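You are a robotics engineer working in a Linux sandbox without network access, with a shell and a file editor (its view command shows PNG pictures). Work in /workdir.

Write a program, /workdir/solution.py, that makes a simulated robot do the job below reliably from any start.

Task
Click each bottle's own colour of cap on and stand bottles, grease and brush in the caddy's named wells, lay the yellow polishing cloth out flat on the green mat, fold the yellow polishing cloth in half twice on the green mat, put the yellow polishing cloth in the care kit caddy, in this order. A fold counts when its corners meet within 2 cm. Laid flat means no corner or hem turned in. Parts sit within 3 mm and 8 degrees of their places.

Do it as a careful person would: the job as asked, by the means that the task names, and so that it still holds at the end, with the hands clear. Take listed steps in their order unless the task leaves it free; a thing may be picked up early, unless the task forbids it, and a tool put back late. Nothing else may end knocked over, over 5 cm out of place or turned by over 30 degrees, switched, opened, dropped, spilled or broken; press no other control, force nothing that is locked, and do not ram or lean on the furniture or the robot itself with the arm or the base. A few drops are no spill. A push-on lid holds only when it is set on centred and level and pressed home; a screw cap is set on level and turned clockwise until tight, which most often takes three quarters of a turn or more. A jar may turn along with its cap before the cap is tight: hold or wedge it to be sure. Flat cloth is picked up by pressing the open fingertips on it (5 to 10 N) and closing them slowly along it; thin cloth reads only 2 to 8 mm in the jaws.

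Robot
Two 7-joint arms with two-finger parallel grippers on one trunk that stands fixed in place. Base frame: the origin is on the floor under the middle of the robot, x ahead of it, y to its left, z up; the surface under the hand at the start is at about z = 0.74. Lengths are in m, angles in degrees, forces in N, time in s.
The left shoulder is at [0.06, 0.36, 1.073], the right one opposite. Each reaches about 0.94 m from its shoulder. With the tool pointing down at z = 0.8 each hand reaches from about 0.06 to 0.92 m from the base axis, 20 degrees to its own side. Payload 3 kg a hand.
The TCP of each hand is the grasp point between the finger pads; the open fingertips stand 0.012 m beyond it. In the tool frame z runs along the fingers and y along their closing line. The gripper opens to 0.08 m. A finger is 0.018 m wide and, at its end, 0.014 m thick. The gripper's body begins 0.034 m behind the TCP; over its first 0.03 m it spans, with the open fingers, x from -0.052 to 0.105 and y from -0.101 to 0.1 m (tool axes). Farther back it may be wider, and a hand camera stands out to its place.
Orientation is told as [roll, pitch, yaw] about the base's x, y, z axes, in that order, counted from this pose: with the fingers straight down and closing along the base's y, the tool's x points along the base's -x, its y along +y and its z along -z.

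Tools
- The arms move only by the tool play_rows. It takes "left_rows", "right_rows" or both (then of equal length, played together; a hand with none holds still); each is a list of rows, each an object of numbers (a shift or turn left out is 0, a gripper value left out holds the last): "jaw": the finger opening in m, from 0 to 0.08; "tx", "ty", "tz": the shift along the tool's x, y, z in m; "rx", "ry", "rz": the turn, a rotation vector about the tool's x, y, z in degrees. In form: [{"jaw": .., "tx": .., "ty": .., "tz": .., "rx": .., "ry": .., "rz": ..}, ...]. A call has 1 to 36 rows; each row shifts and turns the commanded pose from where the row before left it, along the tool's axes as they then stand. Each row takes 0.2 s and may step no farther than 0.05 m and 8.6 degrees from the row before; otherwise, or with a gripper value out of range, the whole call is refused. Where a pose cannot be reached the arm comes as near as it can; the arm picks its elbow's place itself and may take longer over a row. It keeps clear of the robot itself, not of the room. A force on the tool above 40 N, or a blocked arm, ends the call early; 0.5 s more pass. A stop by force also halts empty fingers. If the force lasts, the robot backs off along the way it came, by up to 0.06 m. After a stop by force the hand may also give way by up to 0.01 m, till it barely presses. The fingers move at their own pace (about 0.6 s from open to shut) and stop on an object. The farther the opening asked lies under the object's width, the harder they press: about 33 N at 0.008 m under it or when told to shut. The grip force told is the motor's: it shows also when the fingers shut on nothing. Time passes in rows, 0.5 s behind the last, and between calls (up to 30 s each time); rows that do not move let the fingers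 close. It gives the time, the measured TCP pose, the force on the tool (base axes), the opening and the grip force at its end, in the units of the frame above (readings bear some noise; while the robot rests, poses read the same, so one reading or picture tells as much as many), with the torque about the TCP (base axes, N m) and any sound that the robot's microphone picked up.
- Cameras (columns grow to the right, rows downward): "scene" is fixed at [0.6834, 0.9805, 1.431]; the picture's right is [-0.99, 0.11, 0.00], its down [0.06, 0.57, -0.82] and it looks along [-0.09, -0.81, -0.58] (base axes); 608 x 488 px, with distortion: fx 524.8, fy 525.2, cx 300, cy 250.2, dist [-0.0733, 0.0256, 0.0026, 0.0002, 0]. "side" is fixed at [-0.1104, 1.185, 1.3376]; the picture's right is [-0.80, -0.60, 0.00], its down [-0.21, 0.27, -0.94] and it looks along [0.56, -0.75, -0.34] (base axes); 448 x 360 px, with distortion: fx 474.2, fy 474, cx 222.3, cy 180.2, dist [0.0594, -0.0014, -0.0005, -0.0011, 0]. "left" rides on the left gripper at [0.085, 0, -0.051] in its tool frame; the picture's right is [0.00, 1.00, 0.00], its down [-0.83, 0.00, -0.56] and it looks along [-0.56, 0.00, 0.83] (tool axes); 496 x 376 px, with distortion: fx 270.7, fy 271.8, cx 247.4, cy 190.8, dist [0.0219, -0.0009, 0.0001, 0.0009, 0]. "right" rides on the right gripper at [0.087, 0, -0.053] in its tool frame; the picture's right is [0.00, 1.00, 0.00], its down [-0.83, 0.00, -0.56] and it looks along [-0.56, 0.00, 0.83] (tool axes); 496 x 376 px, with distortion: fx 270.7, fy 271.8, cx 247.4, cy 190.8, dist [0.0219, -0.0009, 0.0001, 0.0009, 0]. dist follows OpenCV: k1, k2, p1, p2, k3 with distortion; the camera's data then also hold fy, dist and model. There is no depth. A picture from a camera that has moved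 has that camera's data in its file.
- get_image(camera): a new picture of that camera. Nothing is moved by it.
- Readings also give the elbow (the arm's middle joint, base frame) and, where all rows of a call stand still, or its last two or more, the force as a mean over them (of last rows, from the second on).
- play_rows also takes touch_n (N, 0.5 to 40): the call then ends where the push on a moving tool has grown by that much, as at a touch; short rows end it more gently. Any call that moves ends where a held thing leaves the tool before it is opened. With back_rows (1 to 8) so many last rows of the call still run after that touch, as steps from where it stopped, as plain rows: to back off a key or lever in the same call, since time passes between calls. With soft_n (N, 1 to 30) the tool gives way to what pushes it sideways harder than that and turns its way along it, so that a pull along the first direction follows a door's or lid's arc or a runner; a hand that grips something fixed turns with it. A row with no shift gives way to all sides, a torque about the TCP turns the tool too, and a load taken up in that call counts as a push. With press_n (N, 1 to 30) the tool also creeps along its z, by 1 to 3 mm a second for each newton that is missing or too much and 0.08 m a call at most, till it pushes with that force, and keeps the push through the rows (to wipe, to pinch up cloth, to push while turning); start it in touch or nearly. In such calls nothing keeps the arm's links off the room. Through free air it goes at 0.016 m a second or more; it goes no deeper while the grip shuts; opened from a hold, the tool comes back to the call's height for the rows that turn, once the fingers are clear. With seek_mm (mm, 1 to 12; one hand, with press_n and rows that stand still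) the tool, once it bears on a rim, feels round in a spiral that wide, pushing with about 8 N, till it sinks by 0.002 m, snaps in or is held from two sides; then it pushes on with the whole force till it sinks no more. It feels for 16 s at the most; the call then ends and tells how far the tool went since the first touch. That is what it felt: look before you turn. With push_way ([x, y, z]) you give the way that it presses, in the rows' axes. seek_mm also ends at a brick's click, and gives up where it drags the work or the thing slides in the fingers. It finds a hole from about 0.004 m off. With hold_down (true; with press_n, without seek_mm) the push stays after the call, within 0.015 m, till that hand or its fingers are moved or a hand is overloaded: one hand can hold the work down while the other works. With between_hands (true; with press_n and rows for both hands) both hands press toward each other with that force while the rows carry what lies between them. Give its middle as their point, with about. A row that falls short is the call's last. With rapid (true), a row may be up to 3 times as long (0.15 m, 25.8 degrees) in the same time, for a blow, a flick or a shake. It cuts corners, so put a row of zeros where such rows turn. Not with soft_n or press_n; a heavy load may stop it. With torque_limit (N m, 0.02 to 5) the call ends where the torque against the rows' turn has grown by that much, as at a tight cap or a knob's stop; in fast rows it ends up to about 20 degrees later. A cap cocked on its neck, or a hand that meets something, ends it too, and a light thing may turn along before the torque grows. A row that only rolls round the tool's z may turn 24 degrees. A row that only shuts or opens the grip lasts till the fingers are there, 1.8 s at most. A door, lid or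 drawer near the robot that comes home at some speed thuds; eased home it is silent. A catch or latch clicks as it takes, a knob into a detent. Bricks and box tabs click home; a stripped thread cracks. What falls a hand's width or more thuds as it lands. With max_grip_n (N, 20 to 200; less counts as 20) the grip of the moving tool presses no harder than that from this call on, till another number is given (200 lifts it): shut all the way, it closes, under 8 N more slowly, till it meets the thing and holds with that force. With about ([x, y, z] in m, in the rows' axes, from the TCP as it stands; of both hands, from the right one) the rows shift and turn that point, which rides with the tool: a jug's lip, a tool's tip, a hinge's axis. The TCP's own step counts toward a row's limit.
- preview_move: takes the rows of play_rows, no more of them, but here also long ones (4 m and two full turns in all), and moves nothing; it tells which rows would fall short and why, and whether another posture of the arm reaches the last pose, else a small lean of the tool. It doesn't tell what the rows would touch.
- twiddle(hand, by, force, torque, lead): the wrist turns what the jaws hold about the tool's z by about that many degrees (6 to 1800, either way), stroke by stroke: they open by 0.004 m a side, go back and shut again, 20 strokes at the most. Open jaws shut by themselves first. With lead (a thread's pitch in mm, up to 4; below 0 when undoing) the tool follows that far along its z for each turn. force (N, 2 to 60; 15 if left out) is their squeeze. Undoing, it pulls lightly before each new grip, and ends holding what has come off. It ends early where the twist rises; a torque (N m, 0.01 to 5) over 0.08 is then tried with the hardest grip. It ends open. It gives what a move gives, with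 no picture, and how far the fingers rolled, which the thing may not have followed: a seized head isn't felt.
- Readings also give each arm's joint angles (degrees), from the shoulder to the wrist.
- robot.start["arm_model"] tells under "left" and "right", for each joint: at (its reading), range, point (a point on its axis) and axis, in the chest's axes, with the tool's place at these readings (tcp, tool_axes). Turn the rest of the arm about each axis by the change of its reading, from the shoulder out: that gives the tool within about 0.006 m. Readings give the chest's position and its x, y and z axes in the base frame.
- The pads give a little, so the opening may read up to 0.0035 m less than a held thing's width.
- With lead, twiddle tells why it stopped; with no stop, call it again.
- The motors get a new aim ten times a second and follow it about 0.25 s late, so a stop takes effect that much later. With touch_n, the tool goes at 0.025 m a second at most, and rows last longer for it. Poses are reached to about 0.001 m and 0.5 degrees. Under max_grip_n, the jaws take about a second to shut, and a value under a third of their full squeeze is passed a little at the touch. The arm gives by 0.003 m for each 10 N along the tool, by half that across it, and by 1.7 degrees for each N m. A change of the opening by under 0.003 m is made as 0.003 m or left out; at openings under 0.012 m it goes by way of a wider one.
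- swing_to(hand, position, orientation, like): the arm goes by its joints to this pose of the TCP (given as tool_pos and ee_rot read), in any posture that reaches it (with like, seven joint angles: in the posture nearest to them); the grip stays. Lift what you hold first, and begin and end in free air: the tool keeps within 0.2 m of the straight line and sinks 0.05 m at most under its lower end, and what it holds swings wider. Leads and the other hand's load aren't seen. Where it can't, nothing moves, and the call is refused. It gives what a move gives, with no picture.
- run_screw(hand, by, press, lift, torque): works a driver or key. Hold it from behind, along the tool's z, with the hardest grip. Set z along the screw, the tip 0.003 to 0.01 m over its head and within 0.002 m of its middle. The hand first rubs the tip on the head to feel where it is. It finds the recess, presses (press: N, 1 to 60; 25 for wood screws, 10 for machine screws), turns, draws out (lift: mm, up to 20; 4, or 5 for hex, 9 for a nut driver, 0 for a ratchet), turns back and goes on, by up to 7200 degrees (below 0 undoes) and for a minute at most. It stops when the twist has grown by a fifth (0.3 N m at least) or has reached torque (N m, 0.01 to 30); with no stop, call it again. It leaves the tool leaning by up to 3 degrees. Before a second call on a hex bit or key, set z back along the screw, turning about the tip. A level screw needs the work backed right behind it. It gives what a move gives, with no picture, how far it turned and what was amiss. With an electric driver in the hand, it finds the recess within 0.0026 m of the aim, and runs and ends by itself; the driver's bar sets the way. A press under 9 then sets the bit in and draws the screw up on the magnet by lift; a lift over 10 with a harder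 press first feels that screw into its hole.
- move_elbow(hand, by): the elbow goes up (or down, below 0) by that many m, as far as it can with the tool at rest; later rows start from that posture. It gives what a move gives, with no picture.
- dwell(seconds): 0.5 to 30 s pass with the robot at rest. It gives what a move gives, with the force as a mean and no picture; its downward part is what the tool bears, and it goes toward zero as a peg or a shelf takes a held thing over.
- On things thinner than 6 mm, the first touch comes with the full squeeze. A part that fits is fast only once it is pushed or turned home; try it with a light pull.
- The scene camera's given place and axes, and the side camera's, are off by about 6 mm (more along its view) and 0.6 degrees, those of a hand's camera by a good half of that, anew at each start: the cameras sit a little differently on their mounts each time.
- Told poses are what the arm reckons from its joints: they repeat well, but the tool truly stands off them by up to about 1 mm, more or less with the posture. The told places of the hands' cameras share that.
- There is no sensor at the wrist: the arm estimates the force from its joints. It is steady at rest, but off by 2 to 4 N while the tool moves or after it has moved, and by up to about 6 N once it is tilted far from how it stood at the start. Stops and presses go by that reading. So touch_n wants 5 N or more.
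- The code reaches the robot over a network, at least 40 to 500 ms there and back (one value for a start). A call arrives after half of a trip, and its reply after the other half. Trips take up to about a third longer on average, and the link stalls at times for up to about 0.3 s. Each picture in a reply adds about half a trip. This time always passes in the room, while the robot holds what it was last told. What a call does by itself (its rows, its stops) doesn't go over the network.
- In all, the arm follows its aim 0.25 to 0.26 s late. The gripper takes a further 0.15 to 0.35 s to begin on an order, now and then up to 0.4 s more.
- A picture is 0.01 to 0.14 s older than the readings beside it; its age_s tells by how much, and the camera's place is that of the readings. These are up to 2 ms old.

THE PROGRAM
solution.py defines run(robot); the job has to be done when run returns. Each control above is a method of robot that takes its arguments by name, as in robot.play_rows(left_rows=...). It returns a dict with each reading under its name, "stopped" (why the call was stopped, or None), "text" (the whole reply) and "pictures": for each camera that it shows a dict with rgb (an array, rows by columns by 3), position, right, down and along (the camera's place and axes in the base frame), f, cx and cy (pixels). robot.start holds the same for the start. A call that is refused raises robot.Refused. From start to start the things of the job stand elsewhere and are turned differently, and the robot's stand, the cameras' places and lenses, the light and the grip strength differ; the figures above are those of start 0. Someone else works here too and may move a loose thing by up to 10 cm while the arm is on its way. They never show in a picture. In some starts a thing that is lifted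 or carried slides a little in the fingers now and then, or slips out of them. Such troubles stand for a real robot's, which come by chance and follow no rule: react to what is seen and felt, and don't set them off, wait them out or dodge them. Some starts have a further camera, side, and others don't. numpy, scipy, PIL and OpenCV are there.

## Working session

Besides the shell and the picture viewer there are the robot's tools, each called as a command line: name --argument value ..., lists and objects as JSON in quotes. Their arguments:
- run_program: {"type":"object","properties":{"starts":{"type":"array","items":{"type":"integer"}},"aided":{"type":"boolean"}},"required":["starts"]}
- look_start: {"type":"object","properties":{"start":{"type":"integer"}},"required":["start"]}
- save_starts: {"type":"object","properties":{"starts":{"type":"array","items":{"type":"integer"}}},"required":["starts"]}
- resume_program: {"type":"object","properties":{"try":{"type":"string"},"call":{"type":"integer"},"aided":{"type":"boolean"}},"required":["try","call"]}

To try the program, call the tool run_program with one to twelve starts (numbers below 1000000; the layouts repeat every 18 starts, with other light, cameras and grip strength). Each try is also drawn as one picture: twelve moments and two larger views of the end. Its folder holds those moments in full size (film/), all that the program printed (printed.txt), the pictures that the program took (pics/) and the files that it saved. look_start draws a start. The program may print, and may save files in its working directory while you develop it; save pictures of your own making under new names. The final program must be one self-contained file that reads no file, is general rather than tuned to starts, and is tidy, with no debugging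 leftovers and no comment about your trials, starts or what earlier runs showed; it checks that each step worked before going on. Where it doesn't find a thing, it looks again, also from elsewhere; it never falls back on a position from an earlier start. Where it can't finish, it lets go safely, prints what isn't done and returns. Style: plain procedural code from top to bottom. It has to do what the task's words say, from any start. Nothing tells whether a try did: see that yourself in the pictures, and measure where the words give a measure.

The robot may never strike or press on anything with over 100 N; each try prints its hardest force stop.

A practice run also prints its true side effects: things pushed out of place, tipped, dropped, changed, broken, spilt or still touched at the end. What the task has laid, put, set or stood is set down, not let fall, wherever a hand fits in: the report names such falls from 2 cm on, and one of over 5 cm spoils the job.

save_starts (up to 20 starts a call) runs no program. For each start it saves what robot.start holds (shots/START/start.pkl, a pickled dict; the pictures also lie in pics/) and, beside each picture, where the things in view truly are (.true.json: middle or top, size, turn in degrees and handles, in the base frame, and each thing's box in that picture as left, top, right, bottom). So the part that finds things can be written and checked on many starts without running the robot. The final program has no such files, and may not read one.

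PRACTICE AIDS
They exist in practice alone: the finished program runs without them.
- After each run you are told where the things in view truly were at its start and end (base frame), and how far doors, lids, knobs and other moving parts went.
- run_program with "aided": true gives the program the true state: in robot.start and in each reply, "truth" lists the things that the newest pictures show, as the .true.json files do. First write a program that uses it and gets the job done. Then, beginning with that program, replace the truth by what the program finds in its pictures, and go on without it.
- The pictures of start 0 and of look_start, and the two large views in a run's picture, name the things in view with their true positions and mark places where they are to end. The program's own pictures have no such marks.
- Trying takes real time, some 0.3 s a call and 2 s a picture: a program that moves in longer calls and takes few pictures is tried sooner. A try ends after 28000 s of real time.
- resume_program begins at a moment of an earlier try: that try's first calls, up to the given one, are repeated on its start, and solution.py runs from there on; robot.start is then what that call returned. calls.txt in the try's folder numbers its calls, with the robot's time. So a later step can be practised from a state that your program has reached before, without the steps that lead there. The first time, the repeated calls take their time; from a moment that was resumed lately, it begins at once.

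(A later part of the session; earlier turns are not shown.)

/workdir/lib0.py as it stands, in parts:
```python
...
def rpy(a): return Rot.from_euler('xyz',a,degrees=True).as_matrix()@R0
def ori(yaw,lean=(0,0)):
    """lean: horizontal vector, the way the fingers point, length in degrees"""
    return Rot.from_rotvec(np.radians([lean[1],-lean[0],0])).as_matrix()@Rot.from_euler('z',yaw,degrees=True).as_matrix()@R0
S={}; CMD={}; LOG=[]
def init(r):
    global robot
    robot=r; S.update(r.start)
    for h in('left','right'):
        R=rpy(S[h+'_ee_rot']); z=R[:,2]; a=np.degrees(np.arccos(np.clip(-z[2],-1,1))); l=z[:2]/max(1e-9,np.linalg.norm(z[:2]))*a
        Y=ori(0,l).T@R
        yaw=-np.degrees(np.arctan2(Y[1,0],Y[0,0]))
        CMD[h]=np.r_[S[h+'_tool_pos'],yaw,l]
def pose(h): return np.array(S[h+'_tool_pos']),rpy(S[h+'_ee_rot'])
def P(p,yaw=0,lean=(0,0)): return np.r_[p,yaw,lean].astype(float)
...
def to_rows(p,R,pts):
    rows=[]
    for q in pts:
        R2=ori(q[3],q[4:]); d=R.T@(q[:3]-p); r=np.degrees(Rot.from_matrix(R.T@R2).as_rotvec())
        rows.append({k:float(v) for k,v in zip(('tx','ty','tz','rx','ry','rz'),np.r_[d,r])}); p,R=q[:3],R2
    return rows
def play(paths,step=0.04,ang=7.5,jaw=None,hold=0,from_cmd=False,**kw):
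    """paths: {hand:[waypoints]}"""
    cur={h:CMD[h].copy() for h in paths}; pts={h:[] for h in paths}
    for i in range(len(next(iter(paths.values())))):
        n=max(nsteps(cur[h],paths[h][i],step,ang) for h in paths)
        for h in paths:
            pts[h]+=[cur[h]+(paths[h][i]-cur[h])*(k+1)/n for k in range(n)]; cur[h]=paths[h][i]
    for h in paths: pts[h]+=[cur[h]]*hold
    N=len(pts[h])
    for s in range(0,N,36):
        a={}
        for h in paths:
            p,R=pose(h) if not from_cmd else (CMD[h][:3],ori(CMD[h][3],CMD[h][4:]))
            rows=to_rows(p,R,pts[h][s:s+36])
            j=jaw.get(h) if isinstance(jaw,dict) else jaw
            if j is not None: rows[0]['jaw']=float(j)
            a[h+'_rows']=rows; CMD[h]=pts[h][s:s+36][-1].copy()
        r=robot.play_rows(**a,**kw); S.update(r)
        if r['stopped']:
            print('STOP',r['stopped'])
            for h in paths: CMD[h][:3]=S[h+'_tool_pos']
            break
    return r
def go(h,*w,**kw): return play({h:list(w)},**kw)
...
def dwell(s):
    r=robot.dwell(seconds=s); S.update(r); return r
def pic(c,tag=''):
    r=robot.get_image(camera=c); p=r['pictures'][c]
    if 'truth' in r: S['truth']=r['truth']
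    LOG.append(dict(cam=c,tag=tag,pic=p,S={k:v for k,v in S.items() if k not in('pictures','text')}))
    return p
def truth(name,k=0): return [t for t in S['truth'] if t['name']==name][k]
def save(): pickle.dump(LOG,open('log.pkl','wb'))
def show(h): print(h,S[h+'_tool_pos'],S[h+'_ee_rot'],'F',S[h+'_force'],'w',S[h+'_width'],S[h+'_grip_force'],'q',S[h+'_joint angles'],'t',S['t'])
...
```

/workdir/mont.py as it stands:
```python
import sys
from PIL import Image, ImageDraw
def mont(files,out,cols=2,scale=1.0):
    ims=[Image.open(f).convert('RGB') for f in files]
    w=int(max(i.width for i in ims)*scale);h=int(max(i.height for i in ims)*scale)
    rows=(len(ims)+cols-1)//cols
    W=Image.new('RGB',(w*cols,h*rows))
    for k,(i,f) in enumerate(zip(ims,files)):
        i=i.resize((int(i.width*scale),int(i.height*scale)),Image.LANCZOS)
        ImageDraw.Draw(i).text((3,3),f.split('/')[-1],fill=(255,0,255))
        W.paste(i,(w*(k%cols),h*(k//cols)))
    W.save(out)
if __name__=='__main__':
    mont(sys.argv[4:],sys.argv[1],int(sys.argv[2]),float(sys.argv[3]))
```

View /workdir/v/a.png

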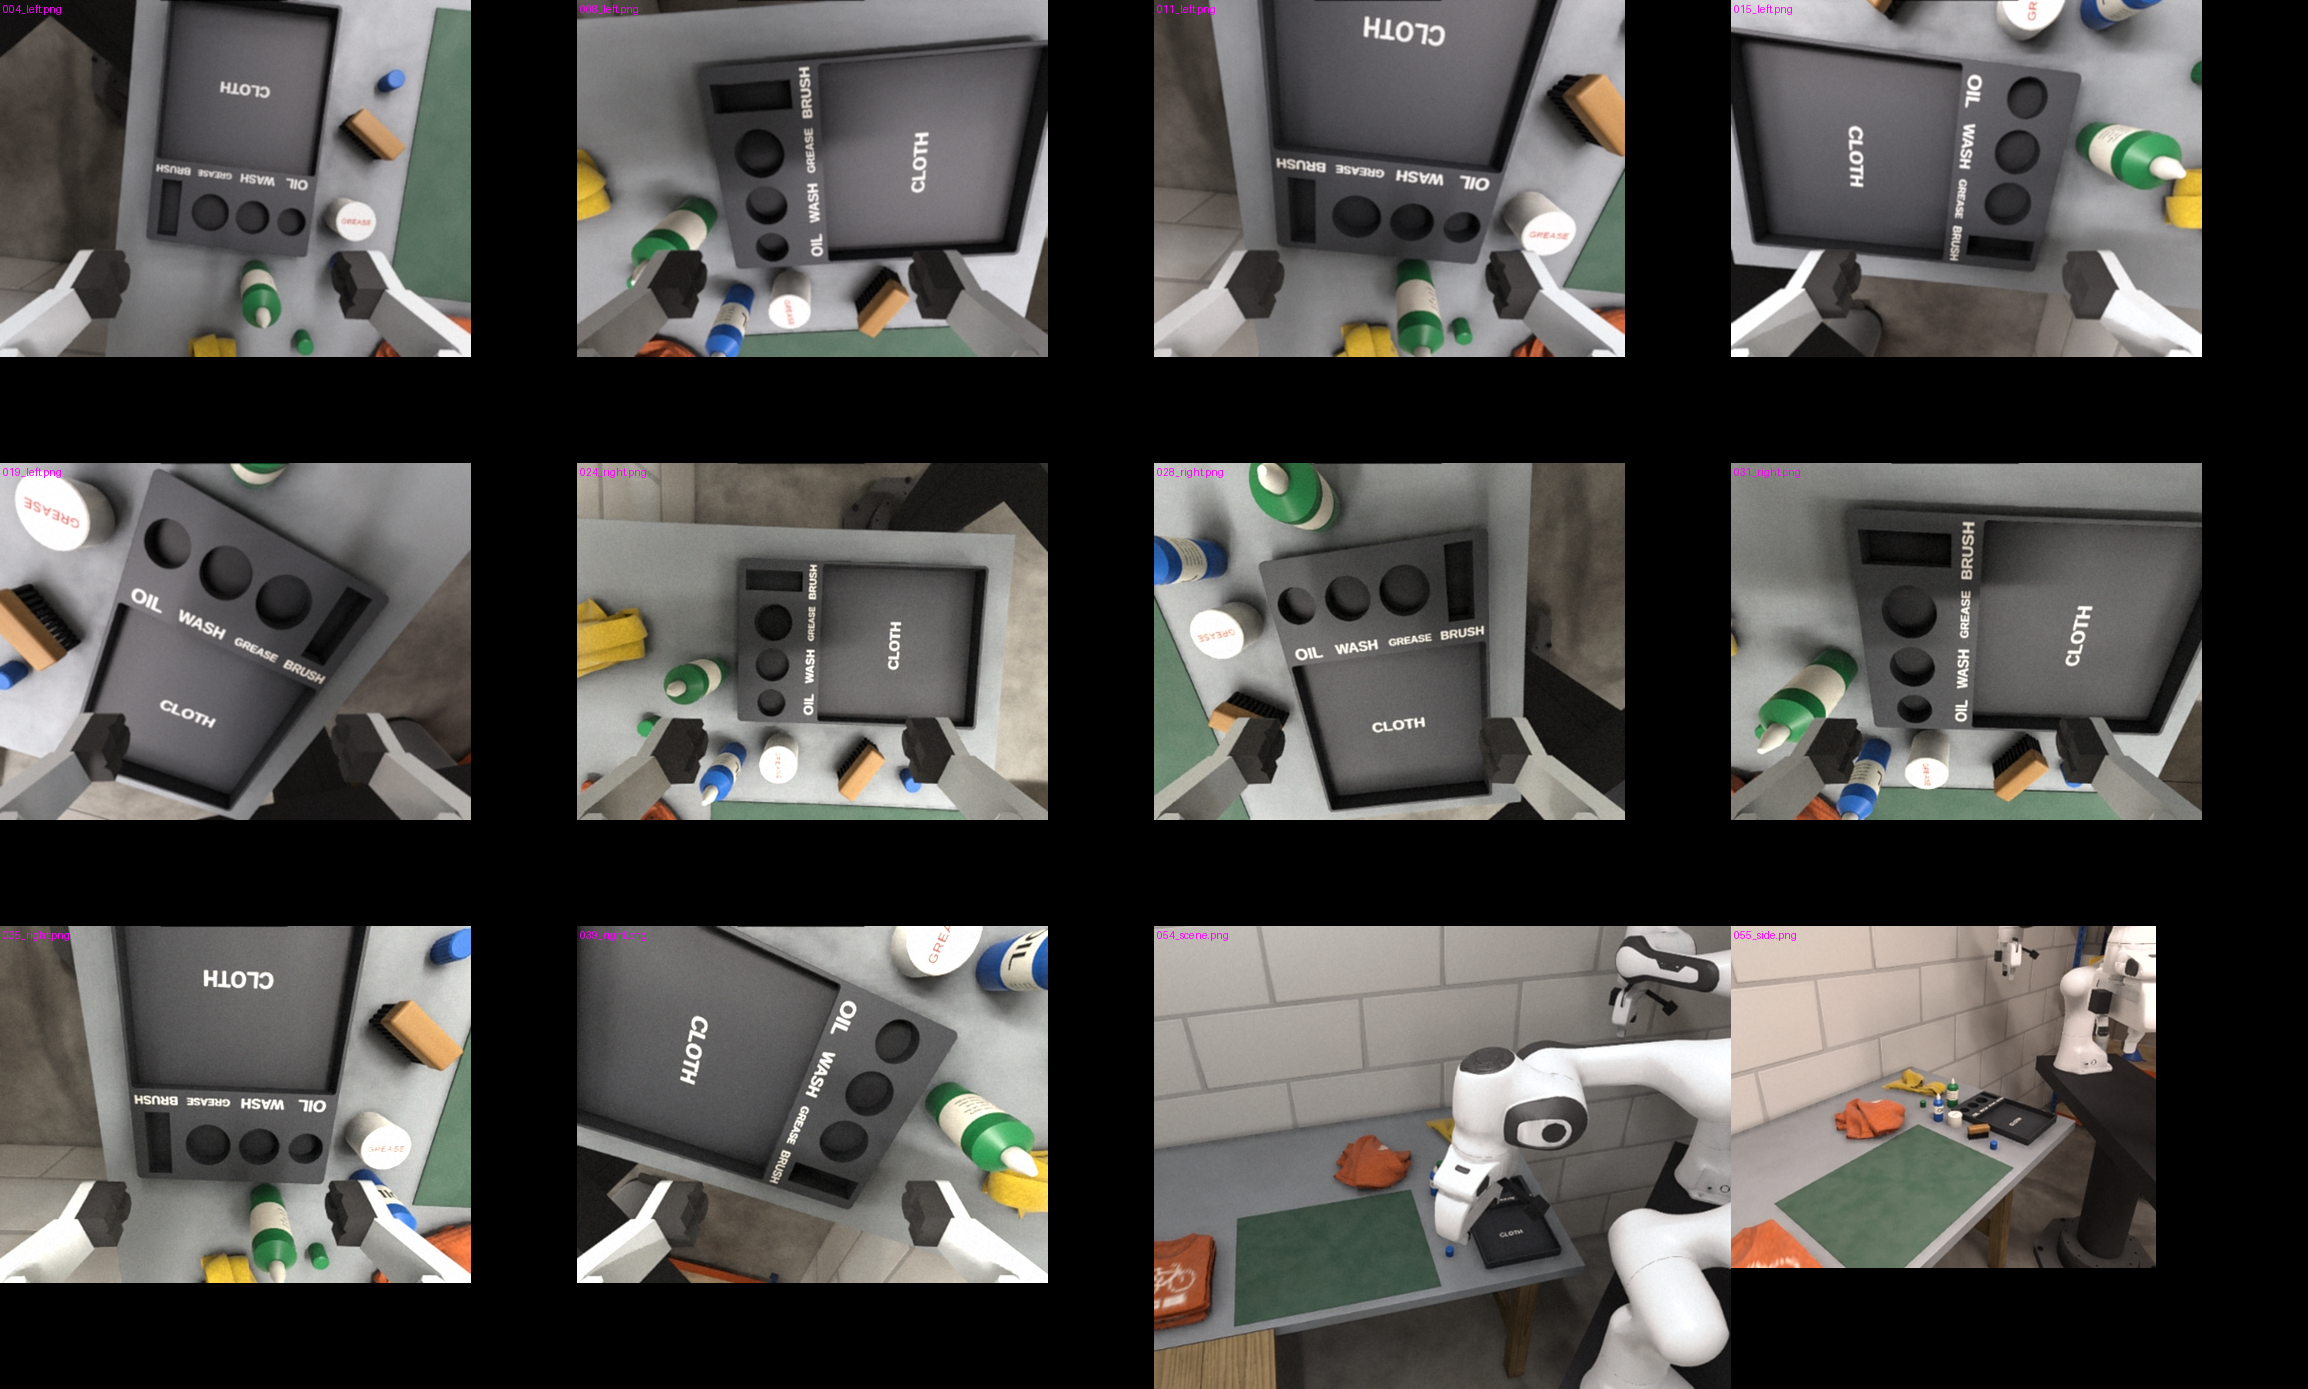

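```bash
cd /workdir; python3 - <<'EOF'
s=open('lib0.py').read()
s=s.replace("""        if r['stopped']:
            print('STOP',r['stopped'])
            for h in paths: CMD[h][:3]=S[h+'_tool_pos']
            break
""","""        off=max(np.linalg.norm(CMD[h][:3]-S[h+'_tool_pos'])+0.002*np.degrees(Rot.from_matrix(pose(h)[1].T@ori(CMD[h][3],CMD[h][4:])).magnitude()) for h in paths)
        if r['stopped'] or off>0.008:
            print('STOP',r['stopped'],off,[l for l in r['text'].split('\\n') if not l.startswith(('left_','right_','chest','t:'))])
            for h in paths: sync(h)
            break
""")
s=s.replace("""    for h in('left','right'):
        R=rpy(S[h+'_ee_rot']); z=R[:,2]; a=np.degrees(np.arccos(np.clip(-z[2],-1,1))); l=z[:2]/max(1e-9,np.linalg.norm(z[:2]))*a
        Y=ori(0,l).T@R
        yaw=-np.degrees(np.arctan2(Y[1,0],Y[0,0]))
        CMD[h]=np.r_[S[h+'_tool_pos'],yaw,l]
""","""    for h in('left','right'): sync(h)
def sync(h):
    R=rpy(S[h+'_ee_rot']); z=R[:,2]; a=np.degrees(np.arccos(np.clip(-z[2],-1,1))); l=z[:2]/max(1e-9,np.linalg.norm(z[:2]))*a
    Y=ori(0,l).T@R
    yaw=-np.degrees(np.arctan2(Y[1,0],Y[0,0]))
    q=S[h+'_joint angles']; ref=(q[6]-q[0]-q[2])*(1 if h=='left' else -1)
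    yaw=ref+(yaw-ref+180)%360-180
    CMD[h]=np.r_[S[h+'_tool_pos'],yaw,l]
""")
s+='''
def dirv(a): return np.array([np.cos(np.radians(a)),np.sin(np.radians(a))])
def bench():
    global B,BU,BV,BA
    cad=[t for t in S['truth'] if t['name']=='care kit caddy' and 'centre' in t][0]
    c=np.array(cad['centre']); BA=cad['yaw']+180; BU=dirv(BA); BV=dirv(BA+90)
    B=lambda x,y,z: np.r_[c[:2]+BU*x+BV*y,z]
def corners(): return np.array(truth('yellow polishing cloth')['own_corners'])
def azim(h,p): return np.degrees(np.arctan2(p[1]-(0.36 if h=='left' else -0.36),p[0]-0.06))
def view(target,yaw,tl,d):
    """tool leans tl degrees the way of yaw (negative: back)"""
    lean=tl*dirv(yaw); R=ori(yaw,lean); al=R@np.array([-0.56,0,0.83])
    return P(np.array(target)-al*d-R@np.array([0.085,0,-0.051]),yaw,lean)
def quiet():
    import sys; sys.stdout=open('out.txt','w',buffering=1)
'''
open('lib0.py','w').write(s)
EOF
cat > e2.py <<'EOF'
def run(r):
    init(r); quiet(); bench()
    c=corners(); k=c[1]
    go('left',P([0.45,0.5,1.1]))
    go('right',view([0.6,-0.14,0.75],20,-15,0.25)); pic('right','cloth')
    go('right',P(k+[0,0,0.1],20),jaw=0.05); pic('right','pre')
    go('right',P(k+[0.008,-0.003,0.025],20))
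    rr=go('right',P(k+[0.008,-0.003,0.005],20),step=0.004,touch_n=6); show('right')
    rr=robot.play_rows(right_rows=[dict(jaw=float(j)) for j in np.linspace(0.045,0,8)]+[{}]*2,press_n=7); S.update(rr); print(rr['text']); sync('right')
    pic('right','grip')
    go('right',P(k+[0,0,0.1],20),step=0.02); show('right'); pic('right','lift')
    go('right',P([0.55,-0.1,1.3],30,40*dirv(30)),step=0.03); show('right')
    T=B(0.17,0.03,1.25)
    go('right',P(T,45,75*dirv(45)),step=0.025,hold=5); show('right')
    pic('scene');pic('side'); print(corners())
    for yaw,tl,d,z in((-45,56,0.36,1.05),(-10,56,0.3,1.0),(-80,56,0.3,1.0)):
        go('left',view(np.r_[T[:2],z],yaw,tl,d)); show('left'); pic('left','hang'); print(corners())
    go('left',P([0.3,0.55,1.1]))
    save()
EOF
cat lib0.py e2.py > solution.py
```

```text
(no output)
```

run_program --starts '[0]' --aided true

```text
start 0: the program ran to its end; ended at 33 s after 22 calls; force stops 1, the hardest at 40 N; side effects: none; picture: runs/005_start0/film.png
truly, at the start (base frame, m): oil bottle middle [0.67, 0.079, 0.784], turned -101.0 degrees; wash bottle middle [0.637, 0.018, 0.789], turned -35.0 degrees; grease tub middle [0.605, 0.12, 0.759], turned -133.0 degrees; chain brush middle [0.541, 0.165, 0.758], turned -118.0 degrees; bottle cap middle [0.451, 0.236, 0.75], turned 122.0 degrees; bottle cap middle [0.406, 0.271, 0.75], turned 111.0 degrees; yellow polishing cloth middle [0.589, -0.128, 0.756], its own corners [[0.588, -0.158, 0.741], [0.513, -0.096, 0.741], [0.575, -0.187, 0.772], [0.7, -0.217, 0.741]], 27% lying open; green mat top [0.709, 0.38, 0.742], turned 135.0 degrees; care kit caddy top [0.377, 0.121, 0.744], turned -135.0 degrees; care kit caddy middle [0.408,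 0.09, 0.751], turned -135.0 degrees
truly, at the end (base frame, m): oil bottle middle [0.67, 0.079, 0.784], turned -101.0 degrees; wash bottle middle [0.637, 0.018, 0.789], turned -35.0 degrees; grease tub middle [0.605, 0.12, 0.759], turned -133.0 degrees; chain brush middle [0.541, 0.165, 0.758], turned -118.0 degrees; bottle cap middle [0.451, 0.236, 0.75], turned 122.0 degrees; bottle cap middle [0.406, 0.271, 0.75], turned 111.0 degrees; yellow polishing cloth middle [0.589, -0.128, 0.756], its own corners [[0.588, -0.158, 0.741], [0.512, -0.097, 0.741], [0.575, -0.187, 0.772], [0.7, -0.217, 0.741]], 27% lying open; green mat top [0.709, 0.38, 0.742], turned 135.0 degrees; care kit caddy top [0.377, 0.121, 0.744], turned -135.0 degrees
```

```bash
cd /workdir; R=$(ls -d runs/* | tail -1); cut -c1-200 $R/out.txt | grep -v '^left_\|^chest'; python3 mont.py v/a.png 4 0.95 $(ls $R/pics/*.png | grep -v 000_)
```

```text
STOP stopped in row 6 (right hand): the force on the tool changed by as much as was asked; the commanded pose now lies on the row's line, as far along as the tool got 0.00716187846597552 ["right joint
right [0.5214, -0.0989, 0.7524] [-0.1, 0.3, 20.2] F [-0.2, -0.9, 0.6] w 0.05 0.1 q [23.1, 32.6, 5.3, 128.3, -8.6, 19.7, 15.5] t 8.0
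t: 9.5
right_tool_pos: [0.5214, -0.0987, 0.7523]
right_ee_rot: [0.0, 0.2, 20.2]
right_force: [-2.4, -3.3, 6.5]
right_mean force: [-6.21, -1.88, 14.55]
right_ft_torque: [0.14, -0.13, 0.03]
right_width: 0.0418
right_grip_force: 0.0
right_joint angles: [23.1, 32.6, 5.4, 128.3, -8.6, 19.5, 15.4]
right_elbow: [0.2769, -0.2588, 1.2949]
right joints allow a turn about the tool's z of: [150.0, -260.0]
stops so far: 1, the hardest at 40 N
stopped in row 2 (right hand): the force on the tool passed its limit at 40 N (the readings are from after the stop); the commanded pose is now the measured one
right [0.5126, -0.0958, 0.841] [0.0, -0.1, 20.3] F [-0.2, -1.8, 0.2] w 0.0419 0.0 q [21.4, 18.9, 8.4, 132.7, -5.6, 28.6, 14.0] t 11.2
right [0.5507, -0.1, 1.3004] [0.2, -39.8, 29.6] F [-0.3, -3.0, 0.5] w 0.0419 0.1 q [20.3, -21.4, 6.4, 122.5, 6.5, 39.2, -6.2] t 15.4
right [0.5066, 0.2307, 1.2498] [-0.1, -75.3, 45.0] F [-0.9, -6.8, 2.1] w 0.0419 0.0 q [11.0, 15.9, 41.9, 95.5, -113.4, 10.1, 105.2] t 19.9
[[ 0.588 -0.158  0.741]
 [ 0.512 -0.097  0.741]
 [ 0.575 -0.187  0.772]
 [ 0.7   -0.217  0.741]]
left [0.3158, 0.4226, 1.0916] [0.7, -55.7, -45.6] F [0.1, 0.9, 1.9] w 0.08 0.0 q [-49.8, -63.7, -1.5, 173.8, 54.7, 82.5, -109.7] t 23.9
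[[ 0.588 -0.158  0.741]
 [ 0.512 -0.097  0.741]
 [ 0.575 -0.187  0.772]
 [ 0.7   -0.217  0.741]]
STOP None 0.21007227874954137 ['left hand out of reach, approached as far as the arm can: row 2 (row 2: joint 4 at its end (1 is at the shoulder); short by 0.016 m and 4.0 degrees)', "left joints allo
left [0.3144, 0.4071, 1.0876] [-0.9, -55.5, -40.7] F [1.5, -0.2, 3.4] w 0.08 0.0 q [-99.9, -85.8, 32.2, 173.8, 76.8, 128.8, -121.0] t 25.4
[[ 0.588 -0.158  0.741]
 [ 0.512 -0.097  0.741]
 [ 0.575 -0.187  0.772]
 [ 0.7   -0.217  0.741]]
left [0.4705, 0.4382, 1.0418] [-0.4, -56.2, -79.8] F [-0.3, -0.4, 3.4] w 0.08 0.0 q [-120.4, -46.6, 75.4, 134.7, 74.1, 119.9, -150.8] t 28.4
[[ 0.588 -0.158  0.741]
 [ 0.512 -0.097  0.741]
 [ 0.575 -0.187  0.772]
 [ 0.7   -0.217  0.741]]
```

View /workdir/v/a.png

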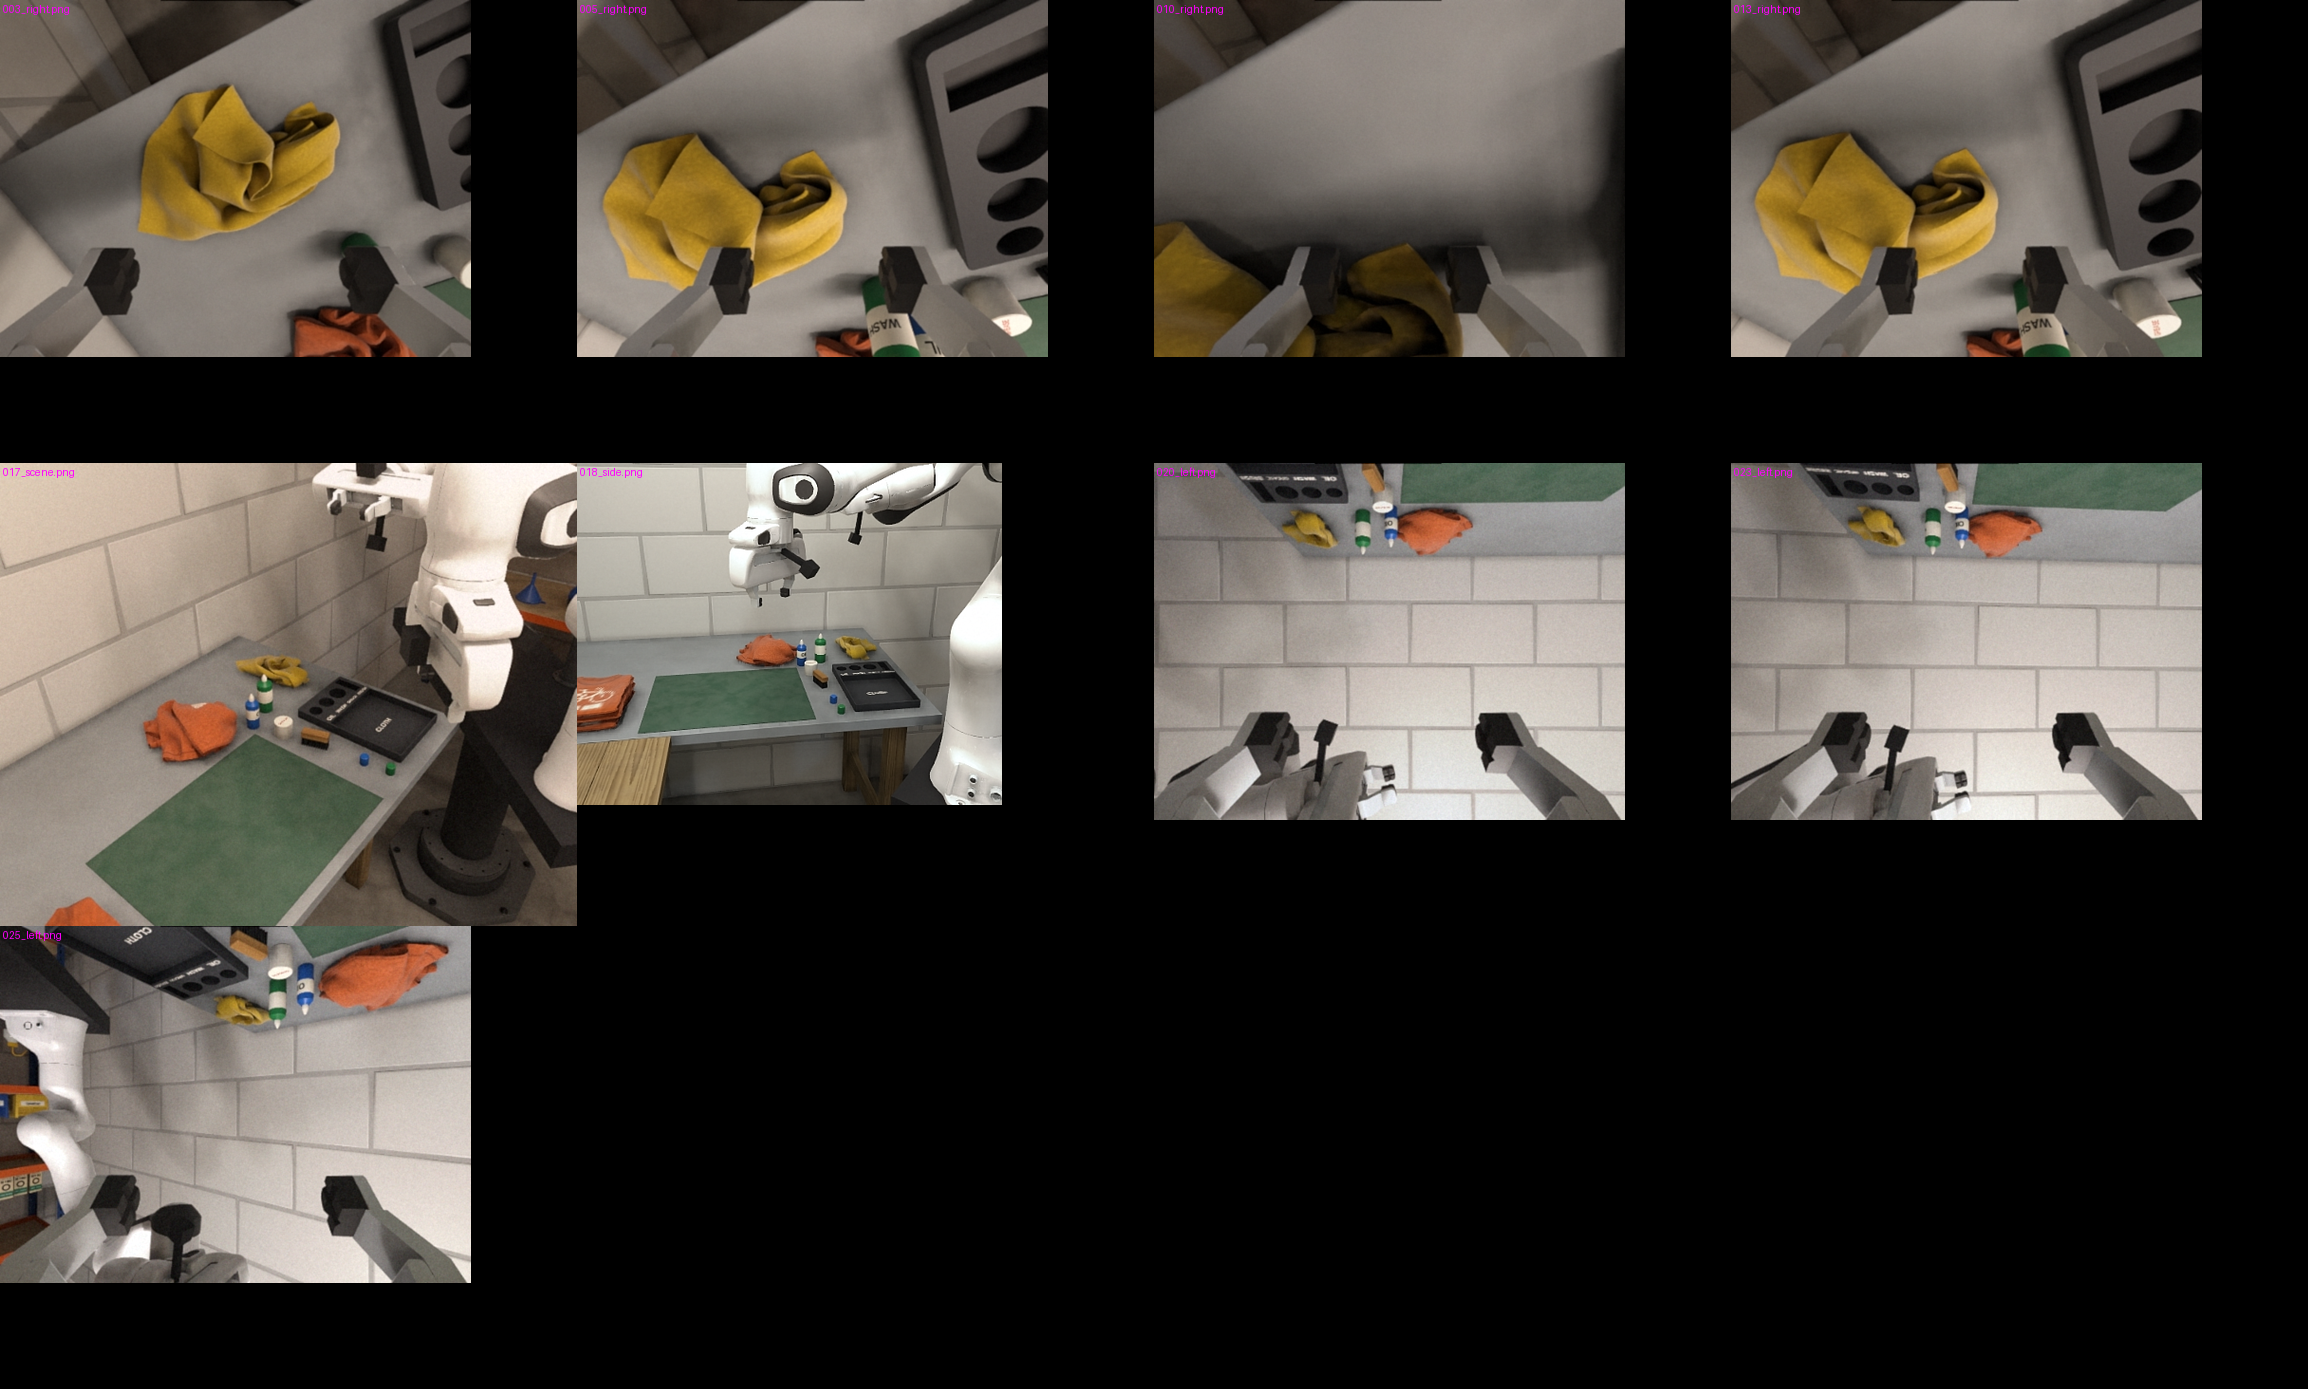

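```bash
cd /workdir; cat >> lib0.py <<'EOF'
def rows(h,rs,**kw):
    r=robot.play_rows(**{h+'_rows':rs},**kw); S.update(r); sync(h)
    print('  ->',r['stopped'],r.get(h+'_mean force')); show(h); return r
def touch(h,dz=0.02,n=5,step=0.003):
    p=CMD[h].copy(); p[2]-=dz
    pts=[CMD[h]+(p-CMD[h])*(k+1)/int(dz/step) for k in range(int(dz/step))]
    r=robot.play_rows(**{h+'_rows':to_rows(*pose(h),pts)},touch_n=n); S.update(r); sync(h); print('touch',bool(r['stopped']),end=' '); show(h)
EOF
cat > e3.py <<'EOF'
def run(r):
    init(r); quiet(); bench()
    go('right',P([0.35,-0.45,1.1]))
    h='left'
    for nm,pt in(('table',B(0.14,0.10,0.765)+[0.0,0,0]),('mat',B(0.35,0.0,0.765))):
        if nm=='table': pt=B(0.33,0.17,0.765); continue
        go(h,P(pt+[0,0,0.1],0),P(pt,0),jaw=0.04)
        for v in range(5):
            print('== variant',v)
            go(h,P(pt,0),jaw=0.04,hold=2); touch(h)
            if v==0: rows(h,[dict(tz=-0.0005),dict(jaw=0.0),{},{}])
            if v==1: rows(h,[{}]*4,press_n=6); rows(h,[dict(jaw=float(j)) for j in np.linspace(0.0365,0,11)]+[{}]*2,press_n=6)
            if v==2: rows(h,[dict(jaw=float(j)) for j in np.linspace(0.0365,0,11)]+[{}]*2)
            if v==3: rows(h,[{}]*4+[dict(jaw=0.0),{},{}],press_n=6,max_grip_n=40)
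            if v==4: rows(h,[dict(tz=0.001),{},{},dict(jaw=0.0),{},{}],max_grip_n=40)
    go(h,P([0.35,0.5,1.1]),max_grip_n=200)
    h='right'
    k=corners()[1]+[0.008,-0.003,0]
    go(h,P(k+[0,0,0.1],20),P(k+[0,0,0.025],20),jaw=0.05); touch(h)
    rows(h,[dict(tz=-0.0005),dict(jaw=0.0),{},{}],max_grip_n=40)
    pic('right','grip')
    go('right',P(k+[0,0,0.1],20),step=0.02); show('right'); pic('right','lift')
    go('right',P([0.55,-0.1,1.3],30,40*dirv(30)),step=0.03); show('right')
    T=B(0.17,0.03,1.25)
    go('right',P(T,45,45*dirv(45)),step=0.025,hold=5); show('right')
    pic('scene');pic('side'); print(corners())
    save()
EOF
cat lib0.py e3.py > solution.py
```

```text
(no output)
```

run_program --starts '[0]' --aided true

```text
start 0: the program ran to its end; ended at 53 s after 29 calls; force stops 3, the hardest at 40 N; side effects: polish cloth is still touched; picture: runs/006_start0/film.png
truly, at the start (base frame, m): oil bottle middle [0.67, 0.079, 0.784], turned -101.0 degrees; wash bottle middle [0.637, 0.018, 0.789], turned -35.0 degrees; grease tub middle [0.605, 0.12, 0.759], turned -133.0 degrees; chain brush middle [0.541, 0.165, 0.758], turned -118.0 degrees; bottle cap middle [0.451, 0.236, 0.75], turned 122.0 degrees; bottle cap middle [0.406, 0.271, 0.75], turned 111.0 degrees; yellow polishing cloth middle [0.589, -0.128, 0.756], its own corners [[0.588, -0.158, 0.741], [0.513, -0.096, 0.741], [0.575, -0.187, 0.772], [0.7, -0.217, 0.741]], 27% lying open; green mat top [0.709, 0.38, 0.742], turned 135.0 degrees; care kit caddy top [0.377, 0.121, 0.744], turned -135.0 degrees; care kit caddy middle [0.408, 0.09, 0.751], turned -135.0 degrees
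truly, at the end (base frame, m): oil bottle middle [0.67, 0.079, 0.784], turned -101.0 degrees; wash bottle middle [0.637, 0.018, 0.789], turned -35.0 degrees; grease tub middle [0.605, 0.12, 0.759], turned -133.0 degrees; chain brush middle [0.541, 0.165, 0.758], turned -118.0 degrees; bottle cap middle [0.451, 0.236, 0.75], turned 122.0 degrees; bottle cap middle [0.406, 0.271, 0.75], turned 111.0 degrees; yellow polishing cloth middle [0.531, 0.243, 1.13], its own corners [[0.503, 0.237, 1.058], [0.506, 0.231, 1.234], [0.541, 0.215, 1.064], [0.589, 0.246, 0.962]], 15% lying open; green mat top [0.709, 0.38, 0.742], turned 135.0 degrees; care kit caddy top [0.377, 0.121, 0.744], turned -135.0 degrees
```

```bash
cd /workdir; R=$(ls -d runs/* | tail -1); cut -c1-100 $R/out.txt | grep -v '^left_\|^chest'; python3 mont.py v/a.png 4 0.8 $(ls $R/pics/*.png | grep -v 000_)
```

```text
== variant 0
touch True left [0.656, 0.3379, 0.7545] [0.0, 0.0, 0.0] F [-1.0, -0.5, 1.2] w 0.04 0.2 q [0.1, 38.8,
  -> None [-0.95, -1.09, 1.44]
left [0.6561, 0.3378, 0.7545] [0.0, 0.0, 0.0] F [-0.9, -1.1, 1.4] w 0.0 25.8 q [0.1, 38.8, 1.9, 114.
== variant 1
touch True left [0.6559, 0.3372, 0.7546] [0.0, 0.0, 0.0] F [-0.9, -1.0, -0.1] w 0.04 0.0 q [0.2, 38.
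  -> None [-3.4, -0.88, 5.81]
left [0.656, 0.3372, 0.7546] [0.0, 0.0, 0.0] F [-3.7, -0.8, 6.5] w 0.04 0.0 q [0.2, 38.8, 1.9, 114.5
  -> stopped in row 4 (left hand): the force on the tool passed its limit at 40 N (the readings are 
left [0.6563, 0.3371, 0.7546] [0.0, 0.0, 0.0] F [-0.5, -1.3, 0.0] w 0.0289 0.1 q [0.2, 38.8, 1.9, 11
== variant 2
touch True left [0.6559, 0.3382, 0.7544] [0.0, 0.0, 0.0] F [-0.6, -1.0, 0.5] w 0.0398 0.0 q [0.1, 38
  -> None [-0.36, -0.99, 0.47]
left [0.6559, 0.338, 0.7544] [0.0, -0.1, 0.0] F [-0.4, -1.0, 0.4] w 0.0 25.6 q [0.1, 38.8, 1.8, 114.
== variant 3
touch True left [0.6554, 0.3376, 0.7544] [0.0, 0.4, 0.0] F [-0.8, -1.0, 2.0] w 0.04 0.1 q [0.1, 38.8
  -> stopped in row 5 (left hand): the force on the tool passed its limit at 40 N (the readings are 
left [0.6564, 0.3375, 0.7546] [0.0, 0.4, 0.0] F [-1.4, -1.8, 0.3] w 0.0058 3.0 q [0.1, 38.9, 1.9, 11
== variant 4
touch True left [0.6546, 0.3375, 0.7547] [0.0, -0.1, 0.0] F [0.5, -0.1, 2.2] w 0.04 0.0 q [0.2, 38.7
  -> None [-0.04, -0.89, 4.38]
left [0.655, 0.3374, 0.7547] [0.0, -0.2, 0.0] F [0.1, -1.4, 4.5] w 0.0 25.6 q [0.2, 38.7, 1.8, 114.8
touch True right [0.5211, -0.0994, 0.7524] [0.1, 0.1, 20.2] F [-1.1, -2.1, -0.2] w 0.05 0.0 q [24.4,
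  -> None [-1.24, -2.08, -0.26]
right [0.5211, -0.0995, 0.7525] [0.1, 0.1, 20.2] F [-1.2, -2.1, -0.2] w 0.0028 32.5 q [24.4, 32.5, 4
right [0.5208, -0.0995, 0.8413] [0.1, 0.2, 20.2] F [-0.5, -2.3, -0.7] w 0.0028 33.0 q [22.6, 19.5, 6
right [0.5484, -0.0986, 1.3001] [-0.3, -40.2, 29.7] F [-1.1, -2.4, 1.8] w 0.0028 32.9 q [21.7, -21.7
right [0.5058, 0.2312, 1.2496] [0.2, -45.0, 45.1] F [0.2, -3.8, 2.2] w 0.0028 33.6 q [32.2, 12.0, 23
[[0.508 0.237 1.058]
 [0.506 0.231 1.234]
 [0.541 0.214 1.064]
 [0.588 0.246 0.962]]
```

View /workdir/v/a.png

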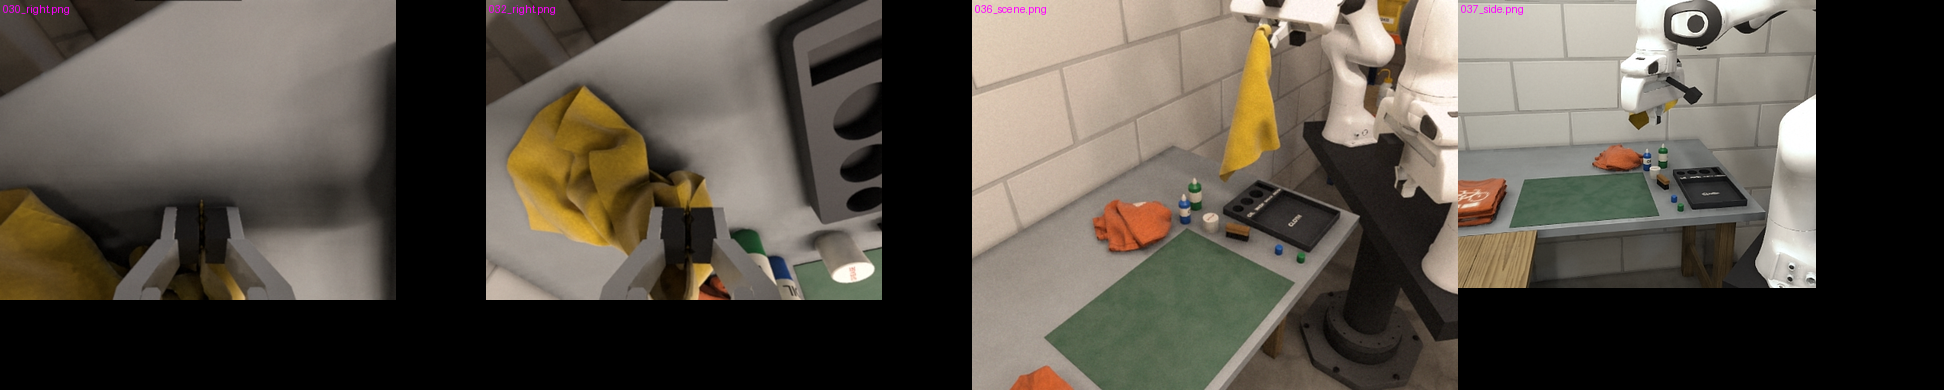

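```bash
cd /workdir; tail -4 runs/006_start0/calls.txt; cat >> lib0.py <<'EOF'
def fixbench(cx,cy,a):
    global B,BU,BV,BA
    c=np.array([cx,cy]); BA=a; BU=dirv(BA); BV=dirv(BA+90)
    B=lambda x,y,z: np.r_[c[:2]+BU*x+BV*y,z]
EOF
cat > e4.py <<'EOF'
def run(r):
    init(r); quiet(); fixbench(0.408,0.09,45)
    print('arm_model' in r.start, list(r.start))
    T=B(0.17,0.03,1.25)
    dwell(3); pic('scene'); print(corners())
    go('left',view(np.r_[T[:2],1.08],-100,45,0.3)); show('left'); pic('left','hang'); print(corners())
    for yaw in(135,-45):
        go('right',P(T,45,45*dirv(45)),P(T+[0,0,0.0],yaw,30*dirv(45)),hold=8); show('right'); pic('left','hang'); print(corners())
    go('left',P([0.35,0.6,1.1],0))
    go('right',P(B(0.26,0.0,1.1),45,45*dirv(45)),step=0.02,hold=3); show('right'); pic('scene'); print(corners())
    save()
EOF
cat lib0.py e4.py > solution.py
```

```text
26 48.2 s play_rows
27 52.6 s play_rows
28 52.7 s get_image
29 52.9 s get_image
```

resume_program --try "006_start0" --call 29 --aided true

```text
start 0: the program ran to its end; ended at 84 s after 11 calls; force stops 3, the hardest at 40 N; side effects: polish cloth is still touched; picture: runs/007_start0/film.png
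truly, at the start (base frame, m): oil bottle middle [0.67, 0.079, 0.784], turned -101.0 degrees; wash bottle middle [0.637, 0.018, 0.789], turned -35.0 degrees; grease tub middle [0.605, 0.12, 0.759], turned -133.0 degrees; chain brush middle [0.541, 0.165, 0.758], turned -118.0 degrees; bottle cap middle [0.451, 0.236, 0.75], turned 122.0 degrees; bottle cap middle [0.406, 0.271, 0.75], turned 111.0 degrees; yellow polishing cloth middle [0.589, -0.128, 0.756], its own corners [[0.588, -0.158, 0.741], [0.513, -0.096, 0.741], [0.575, -0.187, 0.772], [0.7, -0.217, 0.741]], 27% lying open; green mat top [0.709, 0.38, 0.742], turned 135.0 degrees; care kit caddy top [0.377, 0.121, 0.744], turned -135.0 degrees; care kit caddy middle [0.408, 0.09, 0.751], turned -135.0 degrees
truly, at the end (base frame, m): oil bottle middle [0.67, 0.079, 0.784], turned -101.0 degrees; wash bottle middle [0.637, 0.018, 0.789], turned -35.0 degrees; grease tub middle [0.605, 0.12, 0.759], turned -133.0 degrees; chain brush middle [0.541, 0.165, 0.758], turned -118.0 degrees; bottle cap middle [0.451, 0.236, 0.75], turned 122.0 degrees; bottle cap middle [0.406, 0.271, 0.75], turned 111.0 degrees; yellow polishing cloth middle [0.617, 0.28, 0.977], its own corners [[0.602, 0.287, 0.901], [0.592, 0.274, 1.085], [0.627, 0.264, 0.914], [0.634, 0.277, 0.803]], 14% lying open; green mat top [0.709, 0.38, 0.742], turned 135.0 degrees; care kit caddy top [0.377, 0.121, 0.744], turned -135.0 degrees; orange t-shirt middle [0.799, 0.089, 0.762], its own corners (two of the hem, then the upper outer ends) [[0.818, 0.141, 0.743], [0.8, 0.082, 0.742], [0.732, 0.11, 0.741], [0.911, 0.039, 0.741]], the middle of its top edge [0.792, 0.032, 0.742], 22% lying open; care kit caddy middle [0.408, 0.09, 0.751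], turned -135.0 degrees
```

```bash
cd /workdir; R=$(ls -d runs/* | tail -1); cut -c1-150 $R/out.txt | grep -v '^left_\|^chest'; ls $R/pics
```

```text
True ['stopped', 'text', 't', 'left_tool_pos', 'left_ee_rot', 'left_force', 'left_ft_torque', 'left_width', 'left_grip_force', 'left_joint angles', 'l
[[0.506 0.24  1.057]
 [0.506 0.231 1.234]
 [0.54  0.215 1.064]
 [0.588 0.243 0.962]]
left [0.5415, 0.4275, 1.161] [0.1, -45.1, -100.1] F [0.7, 0.2, 1.4] w 0.0 25.9 q [12.5, -0.6, -35.8, 109.2, 36.4, 98.1, -126.9] t 61.5
[[0.503 0.243 1.057]
 [0.506 0.231 1.234]
 [0.54  0.216 1.064]
 [0.587 0.244 0.962]]
right [0.5063, 0.2317, 1.2502] [-30.1, -0.1, 134.7] F [-1.1, -2.4, 0.6] w 0.0026 33.4 q [25.5, 20.0, 35.2, 79.5, -20.7, 55.3, -71.1] t 66.8
[[0.501 0.253 1.028]
 [0.519 0.228 1.24 ]
 [0.526 0.263 1.074]
 [0.502 0.211 0.958]]
right [0.5066, 0.2317, 1.2498] [29.8, -0.3, -44.9] F [-0.9, -3.1, -0.1] w 0.0026 33.4 q [42.3, 17.6, 14.1, 79.6, -11.3, 54.3, 103.6] t 74.8
[[0.517 0.231 1.029]
 [0.503 0.244 1.24 ]
 [0.505 0.196 1.039]
 [0.526 0.185 0.932]]
right [0.5918, 0.2743, 1.0999] [0.2, -45.1, 45.0] F [-1.4, -4.2, 1.2] w 0.0028 33.0 q [34.1, 34.9, 19.1, 83.3, -32.8, 20.4, 27.0] t 83.6
[[0.601 0.289 0.901]
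 [0.592 0.274 1.085]
 [0.627 0.266 0.914]
 [0.634 0.276 0.803]]
038_side.json
038_side.png
041_scene.json
041_scene.png
043_left.json
043_left.png
046_left.json
046_left.png
049_left.json
049_left.png
053_scene.json
053_scene.png
```

```bash
cd /workdir; R=$(ls -d runs/* | tail -1); python3 mont.py v/a.png 3 1.1 $R/pics/04{3,6,9}_left.png $R/pics/*scene.png
```

```text
(no output)
```

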